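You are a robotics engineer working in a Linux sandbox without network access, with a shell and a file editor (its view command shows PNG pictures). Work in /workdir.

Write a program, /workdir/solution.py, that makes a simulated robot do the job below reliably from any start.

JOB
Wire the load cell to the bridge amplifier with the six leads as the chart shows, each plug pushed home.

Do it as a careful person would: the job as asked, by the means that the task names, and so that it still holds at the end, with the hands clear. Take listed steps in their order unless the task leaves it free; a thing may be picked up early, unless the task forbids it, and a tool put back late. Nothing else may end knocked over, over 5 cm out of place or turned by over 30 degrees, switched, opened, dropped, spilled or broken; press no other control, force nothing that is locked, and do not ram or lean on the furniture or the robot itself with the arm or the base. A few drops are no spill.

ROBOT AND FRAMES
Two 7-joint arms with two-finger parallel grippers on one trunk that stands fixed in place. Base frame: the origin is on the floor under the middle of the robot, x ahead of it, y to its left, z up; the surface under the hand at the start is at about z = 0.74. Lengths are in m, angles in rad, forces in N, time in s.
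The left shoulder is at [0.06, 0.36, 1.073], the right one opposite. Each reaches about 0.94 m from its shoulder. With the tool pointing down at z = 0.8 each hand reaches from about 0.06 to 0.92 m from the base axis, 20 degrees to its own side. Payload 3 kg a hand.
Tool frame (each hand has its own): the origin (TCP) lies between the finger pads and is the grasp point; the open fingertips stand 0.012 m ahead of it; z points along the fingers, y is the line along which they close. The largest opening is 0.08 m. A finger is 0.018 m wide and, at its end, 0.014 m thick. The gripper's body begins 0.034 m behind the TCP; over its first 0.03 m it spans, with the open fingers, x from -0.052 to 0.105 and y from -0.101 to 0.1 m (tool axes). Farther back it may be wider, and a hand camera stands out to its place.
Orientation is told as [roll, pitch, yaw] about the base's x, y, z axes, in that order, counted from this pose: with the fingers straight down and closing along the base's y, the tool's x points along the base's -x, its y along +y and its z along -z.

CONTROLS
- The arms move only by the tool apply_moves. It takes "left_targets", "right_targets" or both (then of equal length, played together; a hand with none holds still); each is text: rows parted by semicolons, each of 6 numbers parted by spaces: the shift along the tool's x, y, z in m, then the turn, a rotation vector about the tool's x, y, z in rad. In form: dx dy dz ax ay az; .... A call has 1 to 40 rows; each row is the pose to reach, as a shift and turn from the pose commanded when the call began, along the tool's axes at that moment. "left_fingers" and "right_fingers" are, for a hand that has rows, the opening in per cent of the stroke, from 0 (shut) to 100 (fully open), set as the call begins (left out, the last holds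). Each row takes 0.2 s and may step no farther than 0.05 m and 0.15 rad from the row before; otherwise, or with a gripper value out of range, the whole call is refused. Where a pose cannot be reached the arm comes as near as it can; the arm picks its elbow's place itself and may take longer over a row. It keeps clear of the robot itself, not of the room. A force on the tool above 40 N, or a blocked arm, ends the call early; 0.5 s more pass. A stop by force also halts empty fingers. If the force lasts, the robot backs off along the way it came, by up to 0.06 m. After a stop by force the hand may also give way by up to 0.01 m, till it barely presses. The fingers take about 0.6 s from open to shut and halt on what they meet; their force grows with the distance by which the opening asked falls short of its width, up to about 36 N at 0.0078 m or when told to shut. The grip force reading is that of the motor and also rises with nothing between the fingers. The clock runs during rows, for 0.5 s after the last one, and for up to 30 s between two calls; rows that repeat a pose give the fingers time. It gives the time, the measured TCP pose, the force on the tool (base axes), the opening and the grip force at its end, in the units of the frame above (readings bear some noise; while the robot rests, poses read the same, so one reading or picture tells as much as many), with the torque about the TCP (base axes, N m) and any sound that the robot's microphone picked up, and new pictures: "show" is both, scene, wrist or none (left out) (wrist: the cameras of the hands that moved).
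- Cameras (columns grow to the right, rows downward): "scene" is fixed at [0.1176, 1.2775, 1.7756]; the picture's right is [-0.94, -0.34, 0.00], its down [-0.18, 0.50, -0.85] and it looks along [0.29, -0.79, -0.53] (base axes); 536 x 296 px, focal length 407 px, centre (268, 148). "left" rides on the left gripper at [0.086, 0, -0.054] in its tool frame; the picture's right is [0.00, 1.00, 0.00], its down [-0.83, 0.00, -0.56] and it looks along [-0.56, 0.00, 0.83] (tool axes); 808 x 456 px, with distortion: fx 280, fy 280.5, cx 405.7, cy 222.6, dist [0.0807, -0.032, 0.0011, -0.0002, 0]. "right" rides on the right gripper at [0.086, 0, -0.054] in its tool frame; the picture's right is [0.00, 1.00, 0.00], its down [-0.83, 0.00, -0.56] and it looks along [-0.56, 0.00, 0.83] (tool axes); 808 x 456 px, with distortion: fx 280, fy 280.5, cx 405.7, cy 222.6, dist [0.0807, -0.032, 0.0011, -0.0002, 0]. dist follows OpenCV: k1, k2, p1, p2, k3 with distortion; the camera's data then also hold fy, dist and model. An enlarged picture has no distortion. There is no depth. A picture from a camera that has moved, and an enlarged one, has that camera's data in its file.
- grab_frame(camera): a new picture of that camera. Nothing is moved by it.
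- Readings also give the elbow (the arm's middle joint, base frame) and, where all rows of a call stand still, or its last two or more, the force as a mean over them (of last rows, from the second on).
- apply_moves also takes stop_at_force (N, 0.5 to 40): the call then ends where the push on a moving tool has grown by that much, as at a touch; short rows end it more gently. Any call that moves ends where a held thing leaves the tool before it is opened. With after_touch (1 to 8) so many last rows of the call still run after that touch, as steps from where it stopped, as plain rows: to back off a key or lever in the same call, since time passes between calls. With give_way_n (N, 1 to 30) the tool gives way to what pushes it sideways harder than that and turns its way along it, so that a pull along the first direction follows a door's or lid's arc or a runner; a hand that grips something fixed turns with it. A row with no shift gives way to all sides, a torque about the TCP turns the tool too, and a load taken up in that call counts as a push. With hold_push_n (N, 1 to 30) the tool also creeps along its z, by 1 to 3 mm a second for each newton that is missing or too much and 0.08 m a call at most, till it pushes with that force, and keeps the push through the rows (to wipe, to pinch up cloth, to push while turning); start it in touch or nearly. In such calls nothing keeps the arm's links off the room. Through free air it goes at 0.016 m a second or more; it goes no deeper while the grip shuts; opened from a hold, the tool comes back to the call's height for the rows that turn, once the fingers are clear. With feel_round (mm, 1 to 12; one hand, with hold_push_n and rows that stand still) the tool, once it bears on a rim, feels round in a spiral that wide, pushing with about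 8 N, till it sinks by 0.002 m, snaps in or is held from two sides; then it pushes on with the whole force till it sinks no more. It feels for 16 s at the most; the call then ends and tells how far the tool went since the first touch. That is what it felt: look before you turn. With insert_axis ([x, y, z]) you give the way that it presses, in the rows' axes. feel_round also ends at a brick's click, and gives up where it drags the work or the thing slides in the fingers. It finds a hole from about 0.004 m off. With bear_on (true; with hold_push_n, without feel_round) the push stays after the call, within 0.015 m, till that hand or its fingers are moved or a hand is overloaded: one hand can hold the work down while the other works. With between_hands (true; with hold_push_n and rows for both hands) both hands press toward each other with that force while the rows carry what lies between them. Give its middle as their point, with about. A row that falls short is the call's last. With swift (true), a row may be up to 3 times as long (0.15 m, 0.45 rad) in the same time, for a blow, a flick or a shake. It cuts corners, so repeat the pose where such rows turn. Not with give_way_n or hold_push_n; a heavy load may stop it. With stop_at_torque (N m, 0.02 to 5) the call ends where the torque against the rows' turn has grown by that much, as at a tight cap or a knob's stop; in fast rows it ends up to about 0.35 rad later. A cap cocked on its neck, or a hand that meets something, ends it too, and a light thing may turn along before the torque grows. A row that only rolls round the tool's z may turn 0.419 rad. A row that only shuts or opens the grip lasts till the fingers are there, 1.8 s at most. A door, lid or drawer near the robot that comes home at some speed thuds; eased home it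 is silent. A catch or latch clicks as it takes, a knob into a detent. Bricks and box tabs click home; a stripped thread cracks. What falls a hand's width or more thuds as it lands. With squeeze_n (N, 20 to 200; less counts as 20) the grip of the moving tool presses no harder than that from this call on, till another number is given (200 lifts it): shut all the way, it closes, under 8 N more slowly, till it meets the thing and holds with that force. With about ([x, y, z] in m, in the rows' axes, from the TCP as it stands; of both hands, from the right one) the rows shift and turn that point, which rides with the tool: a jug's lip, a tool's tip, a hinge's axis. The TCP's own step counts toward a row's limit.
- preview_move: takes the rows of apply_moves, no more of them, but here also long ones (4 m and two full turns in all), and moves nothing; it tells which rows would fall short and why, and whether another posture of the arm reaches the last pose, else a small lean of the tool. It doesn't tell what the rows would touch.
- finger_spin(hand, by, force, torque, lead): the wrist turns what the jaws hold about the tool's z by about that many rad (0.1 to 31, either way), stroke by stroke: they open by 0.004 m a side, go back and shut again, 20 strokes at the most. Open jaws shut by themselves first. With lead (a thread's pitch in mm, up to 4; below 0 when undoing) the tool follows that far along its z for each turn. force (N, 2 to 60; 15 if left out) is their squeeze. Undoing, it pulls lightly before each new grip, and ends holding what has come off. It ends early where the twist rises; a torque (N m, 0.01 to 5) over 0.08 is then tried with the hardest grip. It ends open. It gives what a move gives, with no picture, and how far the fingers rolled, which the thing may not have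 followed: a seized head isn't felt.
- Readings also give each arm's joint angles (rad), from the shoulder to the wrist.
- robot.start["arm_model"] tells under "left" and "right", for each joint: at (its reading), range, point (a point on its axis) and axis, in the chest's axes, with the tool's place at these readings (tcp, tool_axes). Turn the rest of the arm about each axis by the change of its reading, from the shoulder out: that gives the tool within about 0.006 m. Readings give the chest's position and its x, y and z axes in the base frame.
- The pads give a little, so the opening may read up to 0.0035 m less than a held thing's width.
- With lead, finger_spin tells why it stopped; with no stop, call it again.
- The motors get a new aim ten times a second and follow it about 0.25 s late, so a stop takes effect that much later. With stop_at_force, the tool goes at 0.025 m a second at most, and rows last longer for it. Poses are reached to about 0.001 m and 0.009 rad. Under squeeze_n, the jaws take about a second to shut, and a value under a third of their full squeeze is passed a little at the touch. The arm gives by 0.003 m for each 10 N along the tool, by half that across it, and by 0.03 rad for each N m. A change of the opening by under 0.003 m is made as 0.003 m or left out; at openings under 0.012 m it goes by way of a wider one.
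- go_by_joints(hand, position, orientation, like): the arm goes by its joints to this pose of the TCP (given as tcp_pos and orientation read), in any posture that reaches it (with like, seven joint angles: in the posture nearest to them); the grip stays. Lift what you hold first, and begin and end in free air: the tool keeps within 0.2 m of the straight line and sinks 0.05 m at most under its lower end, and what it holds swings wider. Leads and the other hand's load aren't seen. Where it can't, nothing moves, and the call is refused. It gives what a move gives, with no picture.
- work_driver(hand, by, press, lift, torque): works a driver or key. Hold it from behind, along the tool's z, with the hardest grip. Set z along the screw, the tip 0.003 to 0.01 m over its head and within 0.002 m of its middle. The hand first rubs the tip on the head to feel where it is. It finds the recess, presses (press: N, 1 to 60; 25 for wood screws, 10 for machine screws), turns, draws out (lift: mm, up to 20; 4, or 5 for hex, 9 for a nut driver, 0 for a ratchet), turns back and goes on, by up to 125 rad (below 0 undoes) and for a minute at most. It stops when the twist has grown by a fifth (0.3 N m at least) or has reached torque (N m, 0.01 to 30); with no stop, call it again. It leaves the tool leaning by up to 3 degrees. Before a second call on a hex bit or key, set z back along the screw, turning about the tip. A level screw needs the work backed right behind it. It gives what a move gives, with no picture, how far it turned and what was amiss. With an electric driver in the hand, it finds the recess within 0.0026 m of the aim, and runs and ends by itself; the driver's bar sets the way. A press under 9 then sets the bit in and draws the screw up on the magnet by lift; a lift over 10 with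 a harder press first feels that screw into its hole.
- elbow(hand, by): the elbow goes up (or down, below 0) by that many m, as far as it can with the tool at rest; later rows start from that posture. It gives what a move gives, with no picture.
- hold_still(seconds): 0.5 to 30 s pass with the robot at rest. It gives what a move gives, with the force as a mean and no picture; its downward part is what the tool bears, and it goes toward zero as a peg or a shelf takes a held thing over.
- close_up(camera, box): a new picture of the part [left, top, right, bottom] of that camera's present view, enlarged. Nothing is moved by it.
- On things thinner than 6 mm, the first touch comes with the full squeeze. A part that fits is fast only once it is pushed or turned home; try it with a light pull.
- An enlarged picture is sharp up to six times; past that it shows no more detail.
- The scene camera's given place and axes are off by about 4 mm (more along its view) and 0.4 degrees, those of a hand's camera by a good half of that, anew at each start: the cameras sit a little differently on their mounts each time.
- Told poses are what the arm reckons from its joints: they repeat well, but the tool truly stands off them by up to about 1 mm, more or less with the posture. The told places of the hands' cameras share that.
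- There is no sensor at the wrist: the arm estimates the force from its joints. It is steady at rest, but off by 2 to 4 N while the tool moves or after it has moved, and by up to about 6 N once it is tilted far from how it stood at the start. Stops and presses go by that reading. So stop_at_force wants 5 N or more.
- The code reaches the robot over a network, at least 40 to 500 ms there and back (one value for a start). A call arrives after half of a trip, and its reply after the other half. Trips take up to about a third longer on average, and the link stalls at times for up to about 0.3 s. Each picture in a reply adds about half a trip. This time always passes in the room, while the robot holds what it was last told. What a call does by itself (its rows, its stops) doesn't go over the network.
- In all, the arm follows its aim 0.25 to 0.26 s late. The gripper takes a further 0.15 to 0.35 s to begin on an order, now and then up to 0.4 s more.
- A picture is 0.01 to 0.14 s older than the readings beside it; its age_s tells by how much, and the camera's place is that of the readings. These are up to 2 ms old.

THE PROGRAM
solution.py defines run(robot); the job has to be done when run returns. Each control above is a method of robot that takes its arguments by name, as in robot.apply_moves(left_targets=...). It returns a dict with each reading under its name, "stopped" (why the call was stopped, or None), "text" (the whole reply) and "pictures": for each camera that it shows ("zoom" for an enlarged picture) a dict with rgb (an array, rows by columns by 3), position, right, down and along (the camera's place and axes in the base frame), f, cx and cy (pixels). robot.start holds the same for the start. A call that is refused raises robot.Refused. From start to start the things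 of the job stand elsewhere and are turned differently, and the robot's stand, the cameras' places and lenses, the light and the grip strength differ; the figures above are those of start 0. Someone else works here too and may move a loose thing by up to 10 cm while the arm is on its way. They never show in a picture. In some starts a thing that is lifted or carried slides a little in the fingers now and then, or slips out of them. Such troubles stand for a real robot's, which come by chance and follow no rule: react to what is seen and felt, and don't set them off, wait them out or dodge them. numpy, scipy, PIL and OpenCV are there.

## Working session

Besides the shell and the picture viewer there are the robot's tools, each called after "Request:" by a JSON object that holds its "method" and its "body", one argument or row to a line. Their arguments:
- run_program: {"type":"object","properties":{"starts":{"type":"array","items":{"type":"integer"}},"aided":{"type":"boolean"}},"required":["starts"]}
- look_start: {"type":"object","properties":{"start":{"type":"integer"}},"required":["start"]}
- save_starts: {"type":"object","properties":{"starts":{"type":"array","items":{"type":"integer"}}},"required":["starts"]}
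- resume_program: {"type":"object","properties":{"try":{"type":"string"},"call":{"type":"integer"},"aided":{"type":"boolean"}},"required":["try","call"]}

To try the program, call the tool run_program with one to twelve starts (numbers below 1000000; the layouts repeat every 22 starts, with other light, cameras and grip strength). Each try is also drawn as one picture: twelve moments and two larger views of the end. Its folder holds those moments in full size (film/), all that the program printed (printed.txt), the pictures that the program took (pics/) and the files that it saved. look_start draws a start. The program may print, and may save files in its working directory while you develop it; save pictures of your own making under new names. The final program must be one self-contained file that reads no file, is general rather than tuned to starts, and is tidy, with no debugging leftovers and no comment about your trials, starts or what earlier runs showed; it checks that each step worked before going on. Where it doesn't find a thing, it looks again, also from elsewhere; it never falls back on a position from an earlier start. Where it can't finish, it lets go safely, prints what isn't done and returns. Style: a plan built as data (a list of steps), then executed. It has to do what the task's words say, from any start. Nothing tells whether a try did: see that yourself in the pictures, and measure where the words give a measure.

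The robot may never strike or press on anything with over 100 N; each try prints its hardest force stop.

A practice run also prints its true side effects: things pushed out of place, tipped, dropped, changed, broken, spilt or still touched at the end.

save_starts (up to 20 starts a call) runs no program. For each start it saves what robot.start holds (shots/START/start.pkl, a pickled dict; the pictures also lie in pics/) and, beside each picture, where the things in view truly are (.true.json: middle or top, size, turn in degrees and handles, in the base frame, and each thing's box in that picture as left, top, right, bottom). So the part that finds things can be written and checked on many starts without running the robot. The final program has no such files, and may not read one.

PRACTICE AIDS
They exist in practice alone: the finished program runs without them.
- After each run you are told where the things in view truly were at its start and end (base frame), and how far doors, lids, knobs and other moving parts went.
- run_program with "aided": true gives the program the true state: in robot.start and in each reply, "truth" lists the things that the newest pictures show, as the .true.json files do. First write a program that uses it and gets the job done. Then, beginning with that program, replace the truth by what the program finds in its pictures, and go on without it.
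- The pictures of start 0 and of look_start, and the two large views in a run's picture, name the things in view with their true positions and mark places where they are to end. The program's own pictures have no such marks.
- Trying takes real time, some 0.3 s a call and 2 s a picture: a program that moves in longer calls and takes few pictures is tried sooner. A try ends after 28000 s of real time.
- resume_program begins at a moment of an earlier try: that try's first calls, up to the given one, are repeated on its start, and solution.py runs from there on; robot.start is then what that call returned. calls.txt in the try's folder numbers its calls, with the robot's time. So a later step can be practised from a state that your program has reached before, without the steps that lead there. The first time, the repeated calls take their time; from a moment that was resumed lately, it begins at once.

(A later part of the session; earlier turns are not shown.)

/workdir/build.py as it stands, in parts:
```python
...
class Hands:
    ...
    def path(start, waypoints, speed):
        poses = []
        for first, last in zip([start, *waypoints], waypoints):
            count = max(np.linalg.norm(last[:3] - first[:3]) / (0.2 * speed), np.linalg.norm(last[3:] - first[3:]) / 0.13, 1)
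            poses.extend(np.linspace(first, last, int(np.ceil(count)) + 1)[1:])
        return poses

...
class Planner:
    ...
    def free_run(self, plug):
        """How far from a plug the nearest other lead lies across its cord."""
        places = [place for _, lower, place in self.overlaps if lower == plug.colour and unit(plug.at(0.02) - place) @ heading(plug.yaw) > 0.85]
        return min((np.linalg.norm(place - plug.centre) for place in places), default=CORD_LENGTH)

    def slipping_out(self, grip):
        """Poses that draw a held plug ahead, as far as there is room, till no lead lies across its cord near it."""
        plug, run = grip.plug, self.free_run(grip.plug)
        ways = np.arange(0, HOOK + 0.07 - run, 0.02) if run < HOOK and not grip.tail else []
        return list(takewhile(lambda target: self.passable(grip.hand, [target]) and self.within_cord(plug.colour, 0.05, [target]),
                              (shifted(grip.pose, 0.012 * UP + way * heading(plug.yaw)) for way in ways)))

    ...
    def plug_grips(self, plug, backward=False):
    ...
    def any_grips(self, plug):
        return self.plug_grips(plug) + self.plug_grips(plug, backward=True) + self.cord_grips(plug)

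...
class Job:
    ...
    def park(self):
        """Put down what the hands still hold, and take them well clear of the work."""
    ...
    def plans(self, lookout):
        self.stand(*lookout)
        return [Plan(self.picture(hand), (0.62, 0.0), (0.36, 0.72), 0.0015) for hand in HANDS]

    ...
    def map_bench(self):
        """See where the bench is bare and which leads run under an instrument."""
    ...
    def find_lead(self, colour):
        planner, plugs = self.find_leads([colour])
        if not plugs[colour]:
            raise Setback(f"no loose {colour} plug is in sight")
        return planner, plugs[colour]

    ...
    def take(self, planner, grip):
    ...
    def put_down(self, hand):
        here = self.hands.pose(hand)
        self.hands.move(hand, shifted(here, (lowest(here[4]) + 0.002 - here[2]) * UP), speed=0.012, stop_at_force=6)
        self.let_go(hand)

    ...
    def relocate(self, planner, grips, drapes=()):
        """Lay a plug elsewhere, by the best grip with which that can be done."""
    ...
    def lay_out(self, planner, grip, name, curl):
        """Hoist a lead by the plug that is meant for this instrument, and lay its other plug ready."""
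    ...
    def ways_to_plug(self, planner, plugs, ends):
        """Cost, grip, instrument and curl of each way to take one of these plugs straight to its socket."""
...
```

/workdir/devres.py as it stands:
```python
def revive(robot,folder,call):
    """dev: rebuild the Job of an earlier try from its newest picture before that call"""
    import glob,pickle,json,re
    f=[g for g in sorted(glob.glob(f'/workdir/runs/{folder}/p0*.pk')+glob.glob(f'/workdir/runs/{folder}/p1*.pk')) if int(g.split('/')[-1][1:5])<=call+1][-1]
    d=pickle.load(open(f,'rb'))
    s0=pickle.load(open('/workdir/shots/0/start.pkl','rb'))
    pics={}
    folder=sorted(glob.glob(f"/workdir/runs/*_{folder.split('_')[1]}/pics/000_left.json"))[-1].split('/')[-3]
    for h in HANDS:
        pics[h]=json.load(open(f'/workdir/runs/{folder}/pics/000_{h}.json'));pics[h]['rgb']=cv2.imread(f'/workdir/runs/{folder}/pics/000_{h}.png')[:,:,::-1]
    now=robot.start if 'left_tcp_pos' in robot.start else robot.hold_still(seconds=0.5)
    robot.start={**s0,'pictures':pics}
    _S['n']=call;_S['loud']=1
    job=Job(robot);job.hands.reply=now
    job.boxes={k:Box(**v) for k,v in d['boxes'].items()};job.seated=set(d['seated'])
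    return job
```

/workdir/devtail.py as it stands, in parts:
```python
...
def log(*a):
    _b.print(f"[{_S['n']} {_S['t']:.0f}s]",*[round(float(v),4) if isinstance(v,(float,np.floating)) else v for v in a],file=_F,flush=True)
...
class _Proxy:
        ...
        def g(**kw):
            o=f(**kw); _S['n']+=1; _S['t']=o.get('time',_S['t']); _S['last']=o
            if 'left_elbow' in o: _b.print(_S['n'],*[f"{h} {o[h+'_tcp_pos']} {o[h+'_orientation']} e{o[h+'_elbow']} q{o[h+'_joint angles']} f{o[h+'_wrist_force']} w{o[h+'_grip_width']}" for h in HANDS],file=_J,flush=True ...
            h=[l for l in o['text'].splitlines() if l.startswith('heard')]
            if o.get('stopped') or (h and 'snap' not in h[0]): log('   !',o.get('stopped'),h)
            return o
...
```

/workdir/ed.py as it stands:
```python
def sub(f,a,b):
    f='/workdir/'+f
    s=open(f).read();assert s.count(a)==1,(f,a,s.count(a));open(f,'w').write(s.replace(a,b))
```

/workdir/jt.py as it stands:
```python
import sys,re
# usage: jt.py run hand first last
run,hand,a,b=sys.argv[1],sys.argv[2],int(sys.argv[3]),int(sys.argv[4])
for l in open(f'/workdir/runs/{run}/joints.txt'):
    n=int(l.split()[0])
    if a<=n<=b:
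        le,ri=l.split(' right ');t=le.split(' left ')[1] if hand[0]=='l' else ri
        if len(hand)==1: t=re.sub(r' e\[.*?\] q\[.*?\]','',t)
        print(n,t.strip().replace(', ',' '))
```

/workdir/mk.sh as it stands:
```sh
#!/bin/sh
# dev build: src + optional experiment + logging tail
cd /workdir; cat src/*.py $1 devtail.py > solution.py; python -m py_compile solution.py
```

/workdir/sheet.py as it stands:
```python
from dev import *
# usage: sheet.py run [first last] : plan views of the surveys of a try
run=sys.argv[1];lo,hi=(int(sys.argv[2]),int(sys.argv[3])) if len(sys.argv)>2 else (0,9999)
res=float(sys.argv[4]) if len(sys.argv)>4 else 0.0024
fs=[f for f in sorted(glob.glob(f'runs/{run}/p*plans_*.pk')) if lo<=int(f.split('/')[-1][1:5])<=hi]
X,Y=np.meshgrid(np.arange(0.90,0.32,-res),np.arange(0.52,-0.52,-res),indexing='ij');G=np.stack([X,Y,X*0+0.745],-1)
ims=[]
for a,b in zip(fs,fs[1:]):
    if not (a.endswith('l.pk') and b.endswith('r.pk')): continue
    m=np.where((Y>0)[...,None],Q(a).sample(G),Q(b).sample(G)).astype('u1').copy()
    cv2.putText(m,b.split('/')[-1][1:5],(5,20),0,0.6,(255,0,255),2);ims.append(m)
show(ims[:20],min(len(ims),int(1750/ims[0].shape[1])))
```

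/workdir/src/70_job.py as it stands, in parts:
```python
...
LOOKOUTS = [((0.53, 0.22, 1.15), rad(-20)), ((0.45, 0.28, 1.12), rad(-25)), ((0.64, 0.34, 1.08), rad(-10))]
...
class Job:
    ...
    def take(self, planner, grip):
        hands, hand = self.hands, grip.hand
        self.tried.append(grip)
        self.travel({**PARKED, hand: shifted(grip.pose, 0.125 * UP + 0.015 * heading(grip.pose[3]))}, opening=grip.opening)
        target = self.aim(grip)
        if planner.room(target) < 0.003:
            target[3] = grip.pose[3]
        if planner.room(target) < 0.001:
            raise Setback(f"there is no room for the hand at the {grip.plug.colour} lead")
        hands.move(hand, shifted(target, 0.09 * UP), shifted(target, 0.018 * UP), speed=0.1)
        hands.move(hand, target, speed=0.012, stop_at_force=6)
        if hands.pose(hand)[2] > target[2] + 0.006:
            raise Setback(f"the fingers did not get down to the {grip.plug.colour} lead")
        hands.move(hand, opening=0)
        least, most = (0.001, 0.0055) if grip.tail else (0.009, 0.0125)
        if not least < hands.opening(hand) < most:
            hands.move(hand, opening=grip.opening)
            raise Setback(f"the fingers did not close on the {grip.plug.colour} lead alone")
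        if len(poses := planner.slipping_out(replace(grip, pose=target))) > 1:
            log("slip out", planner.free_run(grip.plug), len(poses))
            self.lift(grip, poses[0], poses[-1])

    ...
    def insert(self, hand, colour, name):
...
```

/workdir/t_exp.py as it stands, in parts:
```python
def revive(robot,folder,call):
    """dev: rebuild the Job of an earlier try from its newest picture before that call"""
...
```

```bash
cd /workdir && cat devres.py > t_exp.py && cat >> t_exp.py <<'E'

def run(robot):
    import os
    st=os.getcwd()
    x=robot.hold_still(seconds=0.5)
    folder=open('/workdir/case.txt').read().strip()
    job=revive(robot,folder,50)
    job.map_bench()
    planner,plugs=job.find_lead('yellow');log(plugs,[planner.free_run(p) for p in plugs])
    ways=list(job.ways_to_plug(planner,plugs,['cell','amplifier']))
    _,grip,name,curl=min(ways,key=lambda w:w[0]);log(grip,name)
    job.take(planner,grip)
    job.lay_out(planner,grip,name,curl)
    job.park()
    job.plans(LOOKOUTS[0])
E
echo 060_start152 > case.txt; ./mk.sh t_exp.py; sed -n 48,53p runs/060_start152/calls.txt | cut -c1-150
```

```text
48 100.4 s apply_moves
49 100.5 s grab_frame
50 100.9 s grab_frame
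51 104.1 s apply_moves
52 104.2 s grab_frame
53 104.5 s grab_frame
```

Request:
{"method": "resume_program", "body": {
  "try": "060_start152",
  "call": 50,
  "aided": true
}}

```text
start 152: the program ran to its end; ended at 178 s after 30 calls; force stops 0; side effects: none; picture: runs/061_start152/film.png
truly, at the start (base frame, m): red lead middle [0.767, 0.082, 0.742]; red plug middle [0.669, 0.185, 0.746], turned -152.0 degrees; red plug middle [0.707, 0.21, 0.746], turned -149.0 degrees; blue lead middle [0.602, -0.387, 0.742]; blue plug middle [0.546, -0.256, 0.746], turned 33.0 degrees; blue plug middle [0.591, -0.245, 0.746], turned -169.0 degrees; green lead middle [0.732, -0.122, 0.742]; green plug middle [0.696, 0.015, 0.746], turned -179.0 degrees; green plug middle [0.742, 0.019, 0.746], turned 179.0 degrees; white lead middle [0.698, -0.419, 0.742]; white plug middle [0.663, -0.282, 0.746], turned -179.0 degrees; white plug middle [0.709, -0.278, 0.746], turned 180.0 degrees; yellow lead middle [0.598, 0.161, 0.742]; yellow plug middle [0.503, 0.265, 0.746], turned -159.0 degrees; yellow plug middle [0.541, 0.291, 0.746], turned 39.0 degrees; black lead middle [0.597, -0.113, 0.742]
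truly, at the end (base frame, m): red lead middle [0.523, 0.031, 0.747]; red plug middle [0.584, 0.154, 0.746], turned 149.0 degrees; red plug middle [0.605, 0.147, 0.747], turned -63.0 degrees; blue lead middle [0.602, -0.387, 0.742]; blue plug middle [0.546, -0.256, 0.746], turned 33.0 degrees; blue plug middle [0.591, -0.245, 0.746], turned -169.0 degrees; green lead middle [0.732, -0.122, 0.742]; green plug middle [0.696, 0.015, 0.746], turned -179.0 degrees; green plug middle [0.742, 0.019, 0.746], turned 179.0 degrees; white lead middle [0.698, -0.419, 0.742]; white plug middle [0.663, -0.282, 0.746], turned -179.0 degrees; white plug middle [0.709, -0.278, 0.746], turned 180.0 degrees; yellow lead middle [0.507, -0.015, 0.745]; yellow plug middle [0.611, 0.006, 0.75], turned -167.0 degrees; yellow plug middle [0.593, 0.114, 0.746], turned 143.0 degrees; black lead middle [0.597, -0.112, 0.742]
0 seated 0 0 None
```

```bash
cd /workdir && cat runs/061_start152/log.txt; python jt.py 061_start152 r 62 76 | cut -c1-200
```

```text
[62 113s] [<yellow 0.541,0.288 124d s0.69>, <yellow 0.503,0.263 123d s0.66>] [0.04976679503056923, 0.043710340737527234]
[62 113s] <right 0.508,0.256 123d/30 cost 2.87 tail 0.00 > cell
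[67 125s] landing <yellow 0.620,0.108 -58d s0.04>
[73 168s]    ! stopped in row 11 (right hand): the force on the tool changed by as much as was asked; the commanded pose now lies on the row's line, as far along as the tool got []
[79 178s] real 377.7774 cpu 4.4599
63 [0.5015 0.2682 0.8808] [0.002 -0.522 2.148] f[0.7 1.1 0.9] w0.0178
65 [0.5057 0.257 0.7737] [0.0 -0.524 2.142] f[0.5 1.5 1.5] w0.0178
66 [0.505 0.2571 0.7554] [0.002 -0.524 2.142] f[1.2 1.4 3.9] w0.0178
67 [0.5051 0.2571 0.7555] [0.002 -0.524 2.142] f[1.3 1.4 4.0] w0.011
68 [0.6902 0.0723 1.2593] [0.005 -0.524 -0.003] f[0.5 -1.6 -1.6] w0.011
69 [0.6229 0.1838 1.1107] [0.002 -0.525 -0.003] f[0.6 -1.1 0.4] w0.011
70 [0.6597 0.0048 0.9644] [0.0 -0.522 0.014] f[1.6 -0.7 0.8] w0.0109
71 [0.5999 0.0054 0.8797] [0.002 -0.522 0.014] f[1.1 -0.2 1.0] w0.0109
72 [0.6006 0.0049 0.7838] [0.0 -0.522 0.014] f[1.2 -0.9 1.6] w0.0109
73 [0.6012 0.0047 0.7647] [0.0 -0.522 0.014] f[1.6 -0.9 2.9] w0.0109
74 [0.6003 0.0055 0.7645] [0.0 -0.522 0.014] f[1.4 -0.8 1.1] w0.0199
75 [0.5999 0.0054 0.8044] [0.0 -0.522 0.014] f[2.6 -1.2 0.2] w0.0199
76 [0.5177 -0.4699 1.1003] [0.003 0.0 -0.002] f[1.6 1.1 0.1] w0.0199
```

View /workdir/runs/061_start152/film.png

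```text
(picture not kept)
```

```bash
cd /workdir && cat devres.py > t_exp.py && cat >> t_exp.py <<'E'

def run(robot):
    job=revive(robot,'060_start152',50)
    job.map_bench()
    planner,plugs=job.find_lead('yellow');log(plugs,[planner.free_run(p) for p in plugs])
    grips=[g for p in plugs for g in planner.plug_grips(p,True)]
    log(sorted([g for p in plugs for g in planner.any_grips(p)],key=lambda g:g.cost)[:5])
    grip=min(grips,key=lambda g:g.cost)
    job.take(planner,grip)
    job.put_down(grip.hand)
    job.plans(LOOKOUTS[0])
    planner,plugs=job.find_lead('yellow');log(plugs,[planner.free_run(p) for p in plugs])
    job.relocate(planner,[g for p in plugs for g in planner.any_grips(p)])
    planner,plugs=job.find_lead('yellow');log(plugs,[planner.free_run(p) for p in plugs])
    ways=list(job.ways_to_plug(planner,plugs,['cell','amplifier']))
    _,grip,name,curl=min(ways,key=lambda w:w[0]);log(grip,name)
    job.take(planner,grip)
    job.lay_out(planner,grip,name,curl)
    job.park()
    job.plans(LOOKOUTS[0])
E
./mk.sh t_exp.py
```

```text
(no output)
```

Request:
{"method": "resume_program", "body": {
  "try": "060_start152",
  "call": 50,
  "aided": true
}}

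```text
start 152: the program ran to its end; ended at 258 s after 64 calls; force stops 0; side effects: none; picture: runs/062_start152/film.png
truly, at the start (base frame, m): red lead middle [0.767, 0.082, 0.742]; red plug middle [0.669, 0.185, 0.746], turned -152.0 degrees; red plug middle [0.707, 0.21, 0.746], turned -149.0 degrees; blue lead middle [0.602, -0.387, 0.742]; blue plug middle [0.546, -0.256, 0.746], turned 33.0 degrees; blue plug middle [0.591, -0.245, 0.746], turned -169.0 degrees; green lead middle [0.732, -0.122, 0.742]; green plug middle [0.696, 0.015, 0.746], turned -179.0 degrees; green plug middle [0.742, 0.019, 0.746], turned 179.0 degrees; white lead middle [0.698, -0.419, 0.742]; white plug middle [0.663, -0.282, 0.746], turned -179.0 degrees; white plug middle [0.709, -0.278, 0.746], turned 180.0 degrees; yellow lead middle [0.598, 0.161, 0.742]; yellow plug middle [0.503, 0.265, 0.746], turned -159.0 degrees; yellow plug middle [0.541, 0.291, 0.746], turned 39.0 degrees; black lead middle [0.597, -0.113, 0.742]
truly, at the end (base frame, m): red lead middle [0.5, 0.245, 0.742]; red plug middle [0.412, 0.448, 0.746], turned 46.0 degrees; red plug middle [0.691, 0.141, 0.746], turned -93.0 degrees; blue lead middle [0.602, -0.387, 0.742]; blue plug middle [0.546, -0.256, 0.746], turned 33.0 degrees; blue plug middle [0.591, -0.245, 0.746], turned 99.0 degrees; green lead middle [0.732, -0.122, 0.742]; green plug middle [0.696, 0.015, 0.746], turned -179.0 degrees; green plug middle [0.742, 0.019, 0.746], turned 179.0 degrees; white lead middle [0.698, -0.419, 0.742]; white plug middle [0.663, -0.282, 0.746], turned -179.0 degrees; white plug middle [0.709, -0.278, 0.746], turned 180.0 degrees; yellow lead middle [0.596, -0.257, 0.747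]; yellow plug middle [0.567, -0.112, 0.746], turned 14.0 degrees; yellow plug middle [0.614, -0.194, 0.746], turned -123.0 degrees; black lead middle [0.597, -0.115, 0.742]
0 seated 0 0 None
```

```bash
cd /workdir && cat runs/062_start152/log.txt | cut -c1-350; python sheet.py 062_start152 60 200 0.0018
```

```text
[62 112s] [<yellow 0.541,0.288 123d s0.68>, <yellow 0.502,0.263 124d s0.67>] [0.048170353480189256, 0.04406859487830447]
[62 112s] [<left 0.541,0.288 -57d/0 cost 1.50 tail 0.00 back>, <left 0.541,0.288 -57d/25 cost 1.50 tail 0.00 back>, <left 0.502,0.263 -56d/0 cost 1.50 tail 0.00 back>, <left 0.502,0.263 -56d/25 cost 1.50 tail 0.00 back>, <left 0.538,0.210 -56d/10 cost 1.82 tail 0.06 back>]
[67 122s] slip out 0.0482 8
[79 144s] [<yellow 0.499,0.265 113d s0.68>, <yellow 0.465,0.404 127d s0.67>] [0.05042776227941374, 0.19230754531655936]
[79 144s] landing <yellow 0.584,0.180 32d s0.05>
[79 144s] relocate <left 0.465,0.404 -53d/0 cost 1.10 tail 0.00 back>
[87 174s]    ! stopped in row 6 (left hand): the force on the tool changed by as much as was asked; the commanded pose now lies on the row's line, as far along as the tool got []
[90 182s] untwist left [ 0.5222  0.4692  1.1012  0.     -0.005  -0.001 ]
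[94 188s] [<yellow 0.487,0.265 120d s0.69>, <yellow 0.567,0.163 83d s0.66>] [0.05912599926891784, 0.45]
[94 188s] <right 0.566,0.155 83d/30 cost 0.00 tail 0.00 > amplifier
[99 199s] landing <yellow 0.512,-0.144 58d s0.04>
[101 227s] refused right [ 0.5143 -0.2203  1.11    0.      0.5236  0.    ] [-1.923, 0.672, 2.325, 2.536, -0.997, 0.822, 1.016]
[113 257s] real 326.671 cpu 7.4375
```

View /workdir/view/a.png

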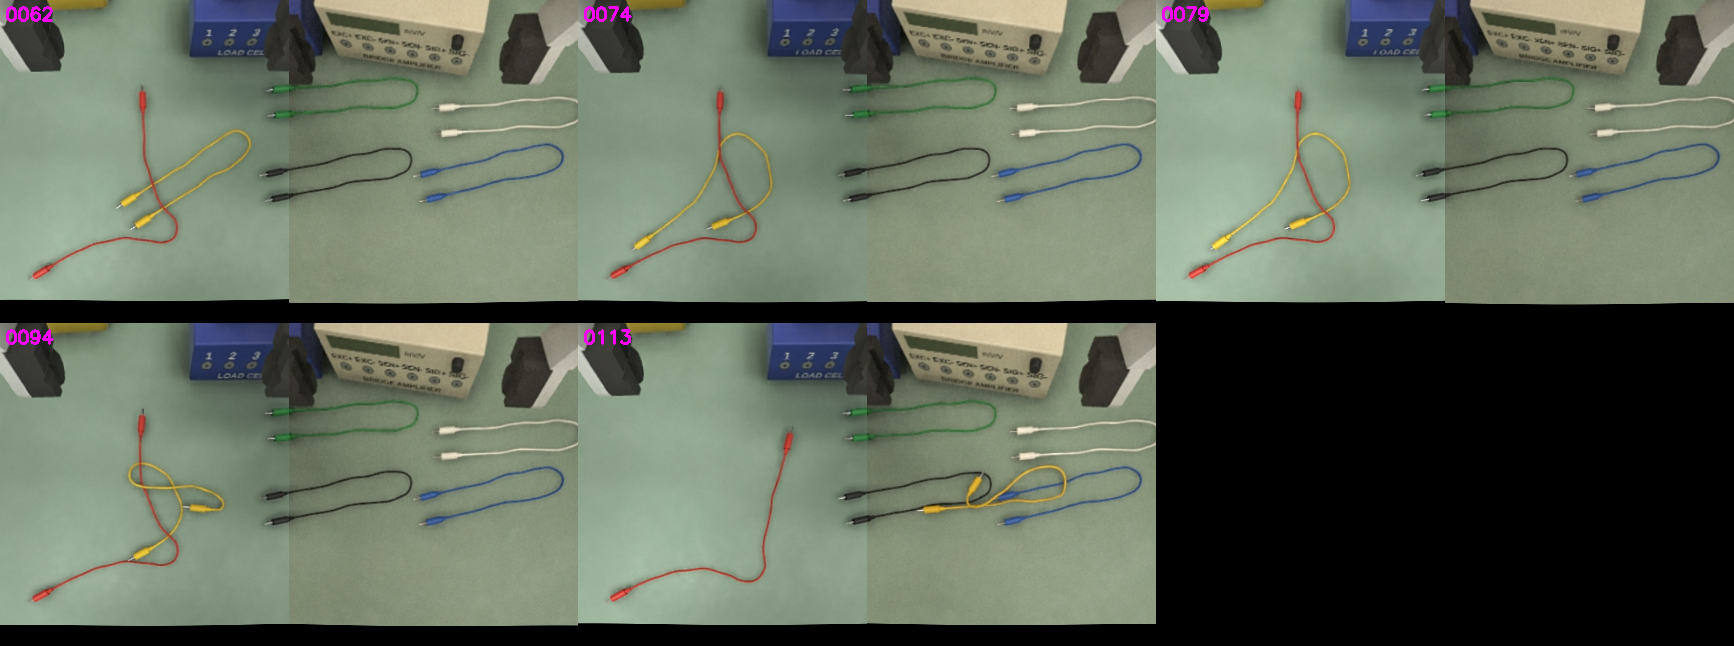

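```bash
cd /workdir && cat > /tmp/e.py <<'E'
import sys;sys.path.insert(0,'/workdir')
from ed import sub
sub('src/70_job.py','''        if len(poses := planner.slipping_out(replace(grip, pose=target))) > 1:''','''        if grip.plug.colour not in self.pinned and len(poses := planner.slipping_out(replace(grip, pose=target))) > 1:''')
E
python /tmp/e.py; for s in 137 147; do grep -v -E "^\[[0-9]+ [0-9]+s\] (lie|landing|untwist|(red|blue|green|white|yellow|black) \[)|SNAP" runs/060_start$s/log.txt | cut -c1-190; echo; done; python sheet.py 060_start147 10 100
```

```text
[12 12s] order ['green', 'white', 'black', 'blue', 'yellow', 'red']
[15 16s] draw out [<red 0.795,0.345 98d s0.66>, <red 0.842,0.351 98d s0.63>] <left 0.794,0.263 -98d/10 cost 2.34 tail 0.08 back> [0.5922 0.5762] [0.6269 0.3735] [0.0481 0.1027 0.006 ] 1
[28 46s]    ! stopped in row 27 (right hand): the force on the tool passed its limit at 40 N (the readings are from after the stop); the commanded pose is now the measured one []
[31 72s] drawn True [0.0003 0.0002 0.0006 0.002  0.0025 0.    ] [ 0.5 -0.6  0.2] [-10.4   5.2  -3.9]
[51 117s] order ['green', 'white', 'black', 'blue', 'yellow', 'red']
[54 122s] draw out [<green 0.696,0.017 113d s0.68>, <green 0.739,0.035 116d s0.65>] <left 0.696,0.017 -47d/25 cost 1.70 tail 0.00 back> [0.4575 0.3476] [0.4575 0.3476] [-0.0045  0.065   0.00
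[69 176s] drawn True [ 0.0003  0.0003 -0.0012 -0.0018  0.0007 -0.0009] [-0.8 -0.9  1.4] [-9.6 -0.5  0.6]
[92 225s] order ['white', 'black', 'blue', 'yellow', 'green', 'red']
[102 245s] direct cell <right 0.670,-0.257 77d/30 cost 0.80 tail 0.00 > 
[136 333s] relocate <left 0.579,-0.163 -100d/30 cost 2.23 tail 0.00 >
[149 366s] direct amplifier <right 0.522,-0.090 -45d/30 cost 0.13 tail 0.00 > 
[179 426s] relocate <right 0.608,-0.180 76d/10 cost 4.44 tail 0.09 >
[192 460s] direct cell <right 0.594,-0.017 53d/30 cost 0.00 tail 0.00 > 
[222 537s] direct amplifier <right 0.582,-0.034 -33d/30 cost 0.00 tail 0.00 > 
[255 604s] relocate <right 0.579,-0.360 28d/0 cost 5.05 tail 0.00 back>
[268 641s] direct cell <left 0.536,-0.202 22d/30 cost 0.97 tail 0.00 > 
[298 721s] direct amplifier <right 0.561,-0.006 -70d/30 cost 1.58 tail 0.00 > 
[331 798s]   push 11.7:0 9.9:3 8.3:5 5.8:4 4.5:7 3.5:6 2.4:11 2.0:3 1.1:11 0.6:5 0.1:10 -0.5:6 -1.1:9 -2.0:8 -2.6:8 -3.5:8 -4.6:7 -5.8:9 NO [9.2 0.4 1.4] -0.0005
[351 832s] direct cell <right 0.581,0.273 111d/30 cost 0.93 tail 0.00 > 
[385 931s] direct amplifier <right 0.581,-0.169 -76d/30 cost 0.65 tail 0.00 > 
[429 1016s] direct cell <left 0.464,0.338 107d/30 cost 1.69 tail 0.00 > 
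[459 1104s] direct amplifier <right 0.563,0.084 -53d/30 cost 0.62 tail 0.00 > 
[496 1187s] direct cell <left 0.608,0.445 102d/30 cost 0.57 tail 0.00 > 
[511 1243s] box cell [ 0.0025 -0.0012 -0.0008] -0.7673
[516 1253s]   push 12.3:6 11.8:7 NO [ 7.2 -1.5 -2.6] 0.0003
[542 1302s] direct amplifier <right 0.582,0.158 -16d/30 cost 0.02 tail 0.00 > 
[578 1383s] inspect 12 12 12 0
[581 1385s] inspect 12 12 12 0
[583 1393s] PRINT All twelve plugs are home.
[583 1393s] real 3495.2056 cpu 45.9182

[12 9s] order ['green', 'black', 'blue', 'white', 'yellow', 'red']
[15 12s] draw out [<red 0.666,0.390 101d s0.63>, <red 0.621,0.383 101d s0.63>] <left 0.621,0.383 -79d/0 cost 1.00 tail 0.00 back> [0.3694 0.0929] [0.371  0.1508] [-0.0229  0.0993  0.006 ] 2
[30 55s]    ! stopped in row 5 (right hand): the force on the tool passed its limit at 40 N (the readings are from after the stop); the commanded pose is now the measured one []
[30 55s] drawn False [ 0.1174  0.1348  0.0002 -0.0027 -0.      0.004 ] [ 0.5 -0.5 -1.6] [-10.4  -0.7   2.4]
[31 56s]    ! stopped in row 6 (right hand): the force on the tool passed its limit at 40 N (the readings are from after the stop); the commanded pose is now the measured one []
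[50 90s] order ['green', 'black', 'blue', 'white', 'yellow', 'red']
[50 90s] PRINT the red lead still runs under the cell
[55 100s] inspect 0 0 0 0
[58 103s] draw out [<red 0.552,0.304 100d s0.69>, <red 0.666,0.390 101d s0.63>] <left 0.552,0.304 -80d/0 cost 1.00 tail 0.00 back> [0.3692 0.0932] [0.3708 0.1511] [-0.0602  0.0611  0.006 ] 2
[73 149s] drawn True [ 0.0011 -0.      0.0005  0.0053 -0.      0.002 ] [ 3.   0.5 -0.6] [12.9  3.2 -0.1]
[95 194s] order ['green', 'black', 'blue', 'white', 'yellow', 'red']
[100 204s] draw out [<green 0.615,-0.004 115d s0.69>, <green 0.657,0.015 117d s0.67>] <left 0.615,-0.004 -45d/25 cost 1.70 tail 0.00 back> [0.4666 0.3892] [0.4666 0.3892] [-0.0329 -0.0113  0
[115 255s] drawn True [-0.0023 -0.0015  0.0021  0.0064  0.0037 -0.0027] [ 1.3 -0.2  1. ] [-7.  -2.4  1.6]
[138 303s] order ['black', 'blue', 'white', 'yellow', 'red', 'green']
[138 303s] push back cell 0.0398 0.0366
[142 331s] pushed [-8.6 -3.7 -1. ]
[148 342s] box cell [ 0.0183 -0.0072  0.0001] 9.7528
[154 348s] direct cell <right 0.483,0.031 124d/30 cost 0.00 tail 0.00 > 
[165 389s] box cell [ 0.002  -0.0007 -0.0004] -0.0587
[186 425s] direct amplifier <left 0.500,-0.001 -63d/30 cost 0.00 tail 0.00 > 
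[194 443s] box amplifier [-0.0008  0.0019  0.0011] 0.1518
[221 491s] direct amplifier <right 0.580,-0.225 118d/30 cost 0.00 tail 0.00 > 
[251 568s] direct cell <right 0.497,-0.003 90d/30 cost 0.00 tail 0.00 > 
[285 630s] direct cell <right 0.709,-0.353 117d/30 cost 0.00 tail 0.00 > 
[321 719s] direct amplifier <right 0.624,-0.218 -69d/30 cost 0.39 tail 0.00 > 
[364 803s] direct amplifier <right 0.539,0.248 55d/30 cost 0.73 tail 0.00 > 
[401 898s] direct cell <right 0.516,-0.152 64d/30 cost 0.00 tail 0.00 > 
[444 976s] direct amplifier <left 0.651,0.361 63d/30 cost 0.00 tail 0.00 > 
[474 1049s] direct cell <left 0.540,0.185 68d/30 cost 0.46 tail 0.00 > 
[507 1114s] direct cell <left 0.464,0.377 97d/30 cost 0.63 tail 0.00 > 
[514 1156s] refused left [0.4783 0.1963 1.11   0.     0.5236 0.    ] [2.595, 0.883, -2.211, 2.623, 0.798, 0.726, -0.161]
[542 1210s] relocate <left 0.493,0.125 -24d/10 cost 4.23 tail 0.05 >
[548 1225s]    ! stopped in row 3 (left hand): the force on the tool changed by as much as was asked; the commanded pose now lies on the row's line, as far along as the tool got []
[552 1231s] PRINT the green lead did not come up freely
[557 1240s] inspect 11 11 11 0
[560 1242s] direct amplifier <right 0.539,0.099 70d/30 cost 3.28 tail 0.00 > 
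[588 1297s] inspect 12 12 12 0
[595 1314s] inspect 12 12 12 0
[597 1321s] PRINT All twelve plugs are home.
[597 1321s] real 3127.494 cpu 48.9062
```

View /workdir/view/a.png

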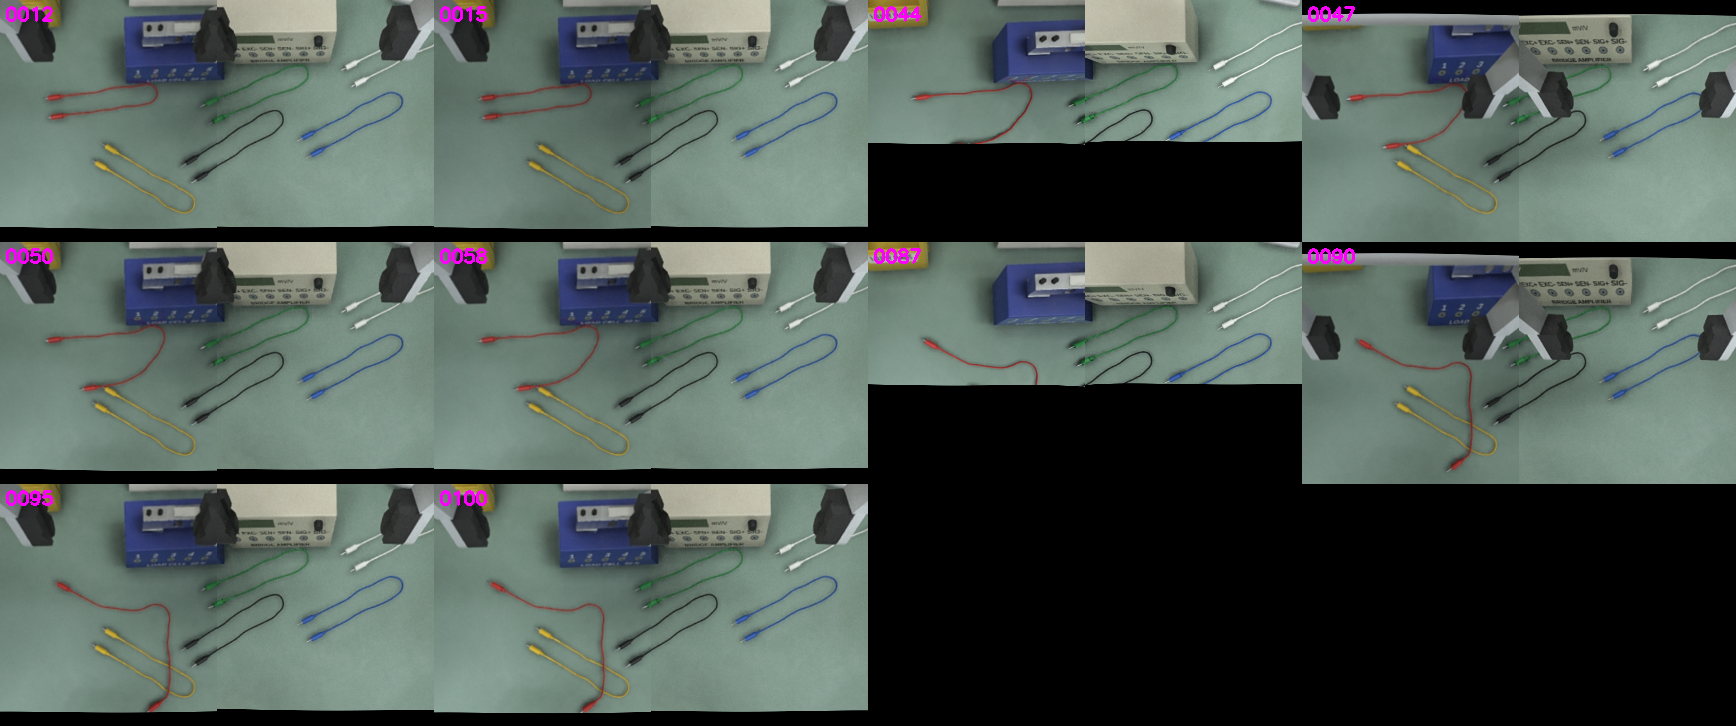

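```bash
cd /workdir && ./mk.sh && cp -r src src_v10
```

```text
(no output)
```

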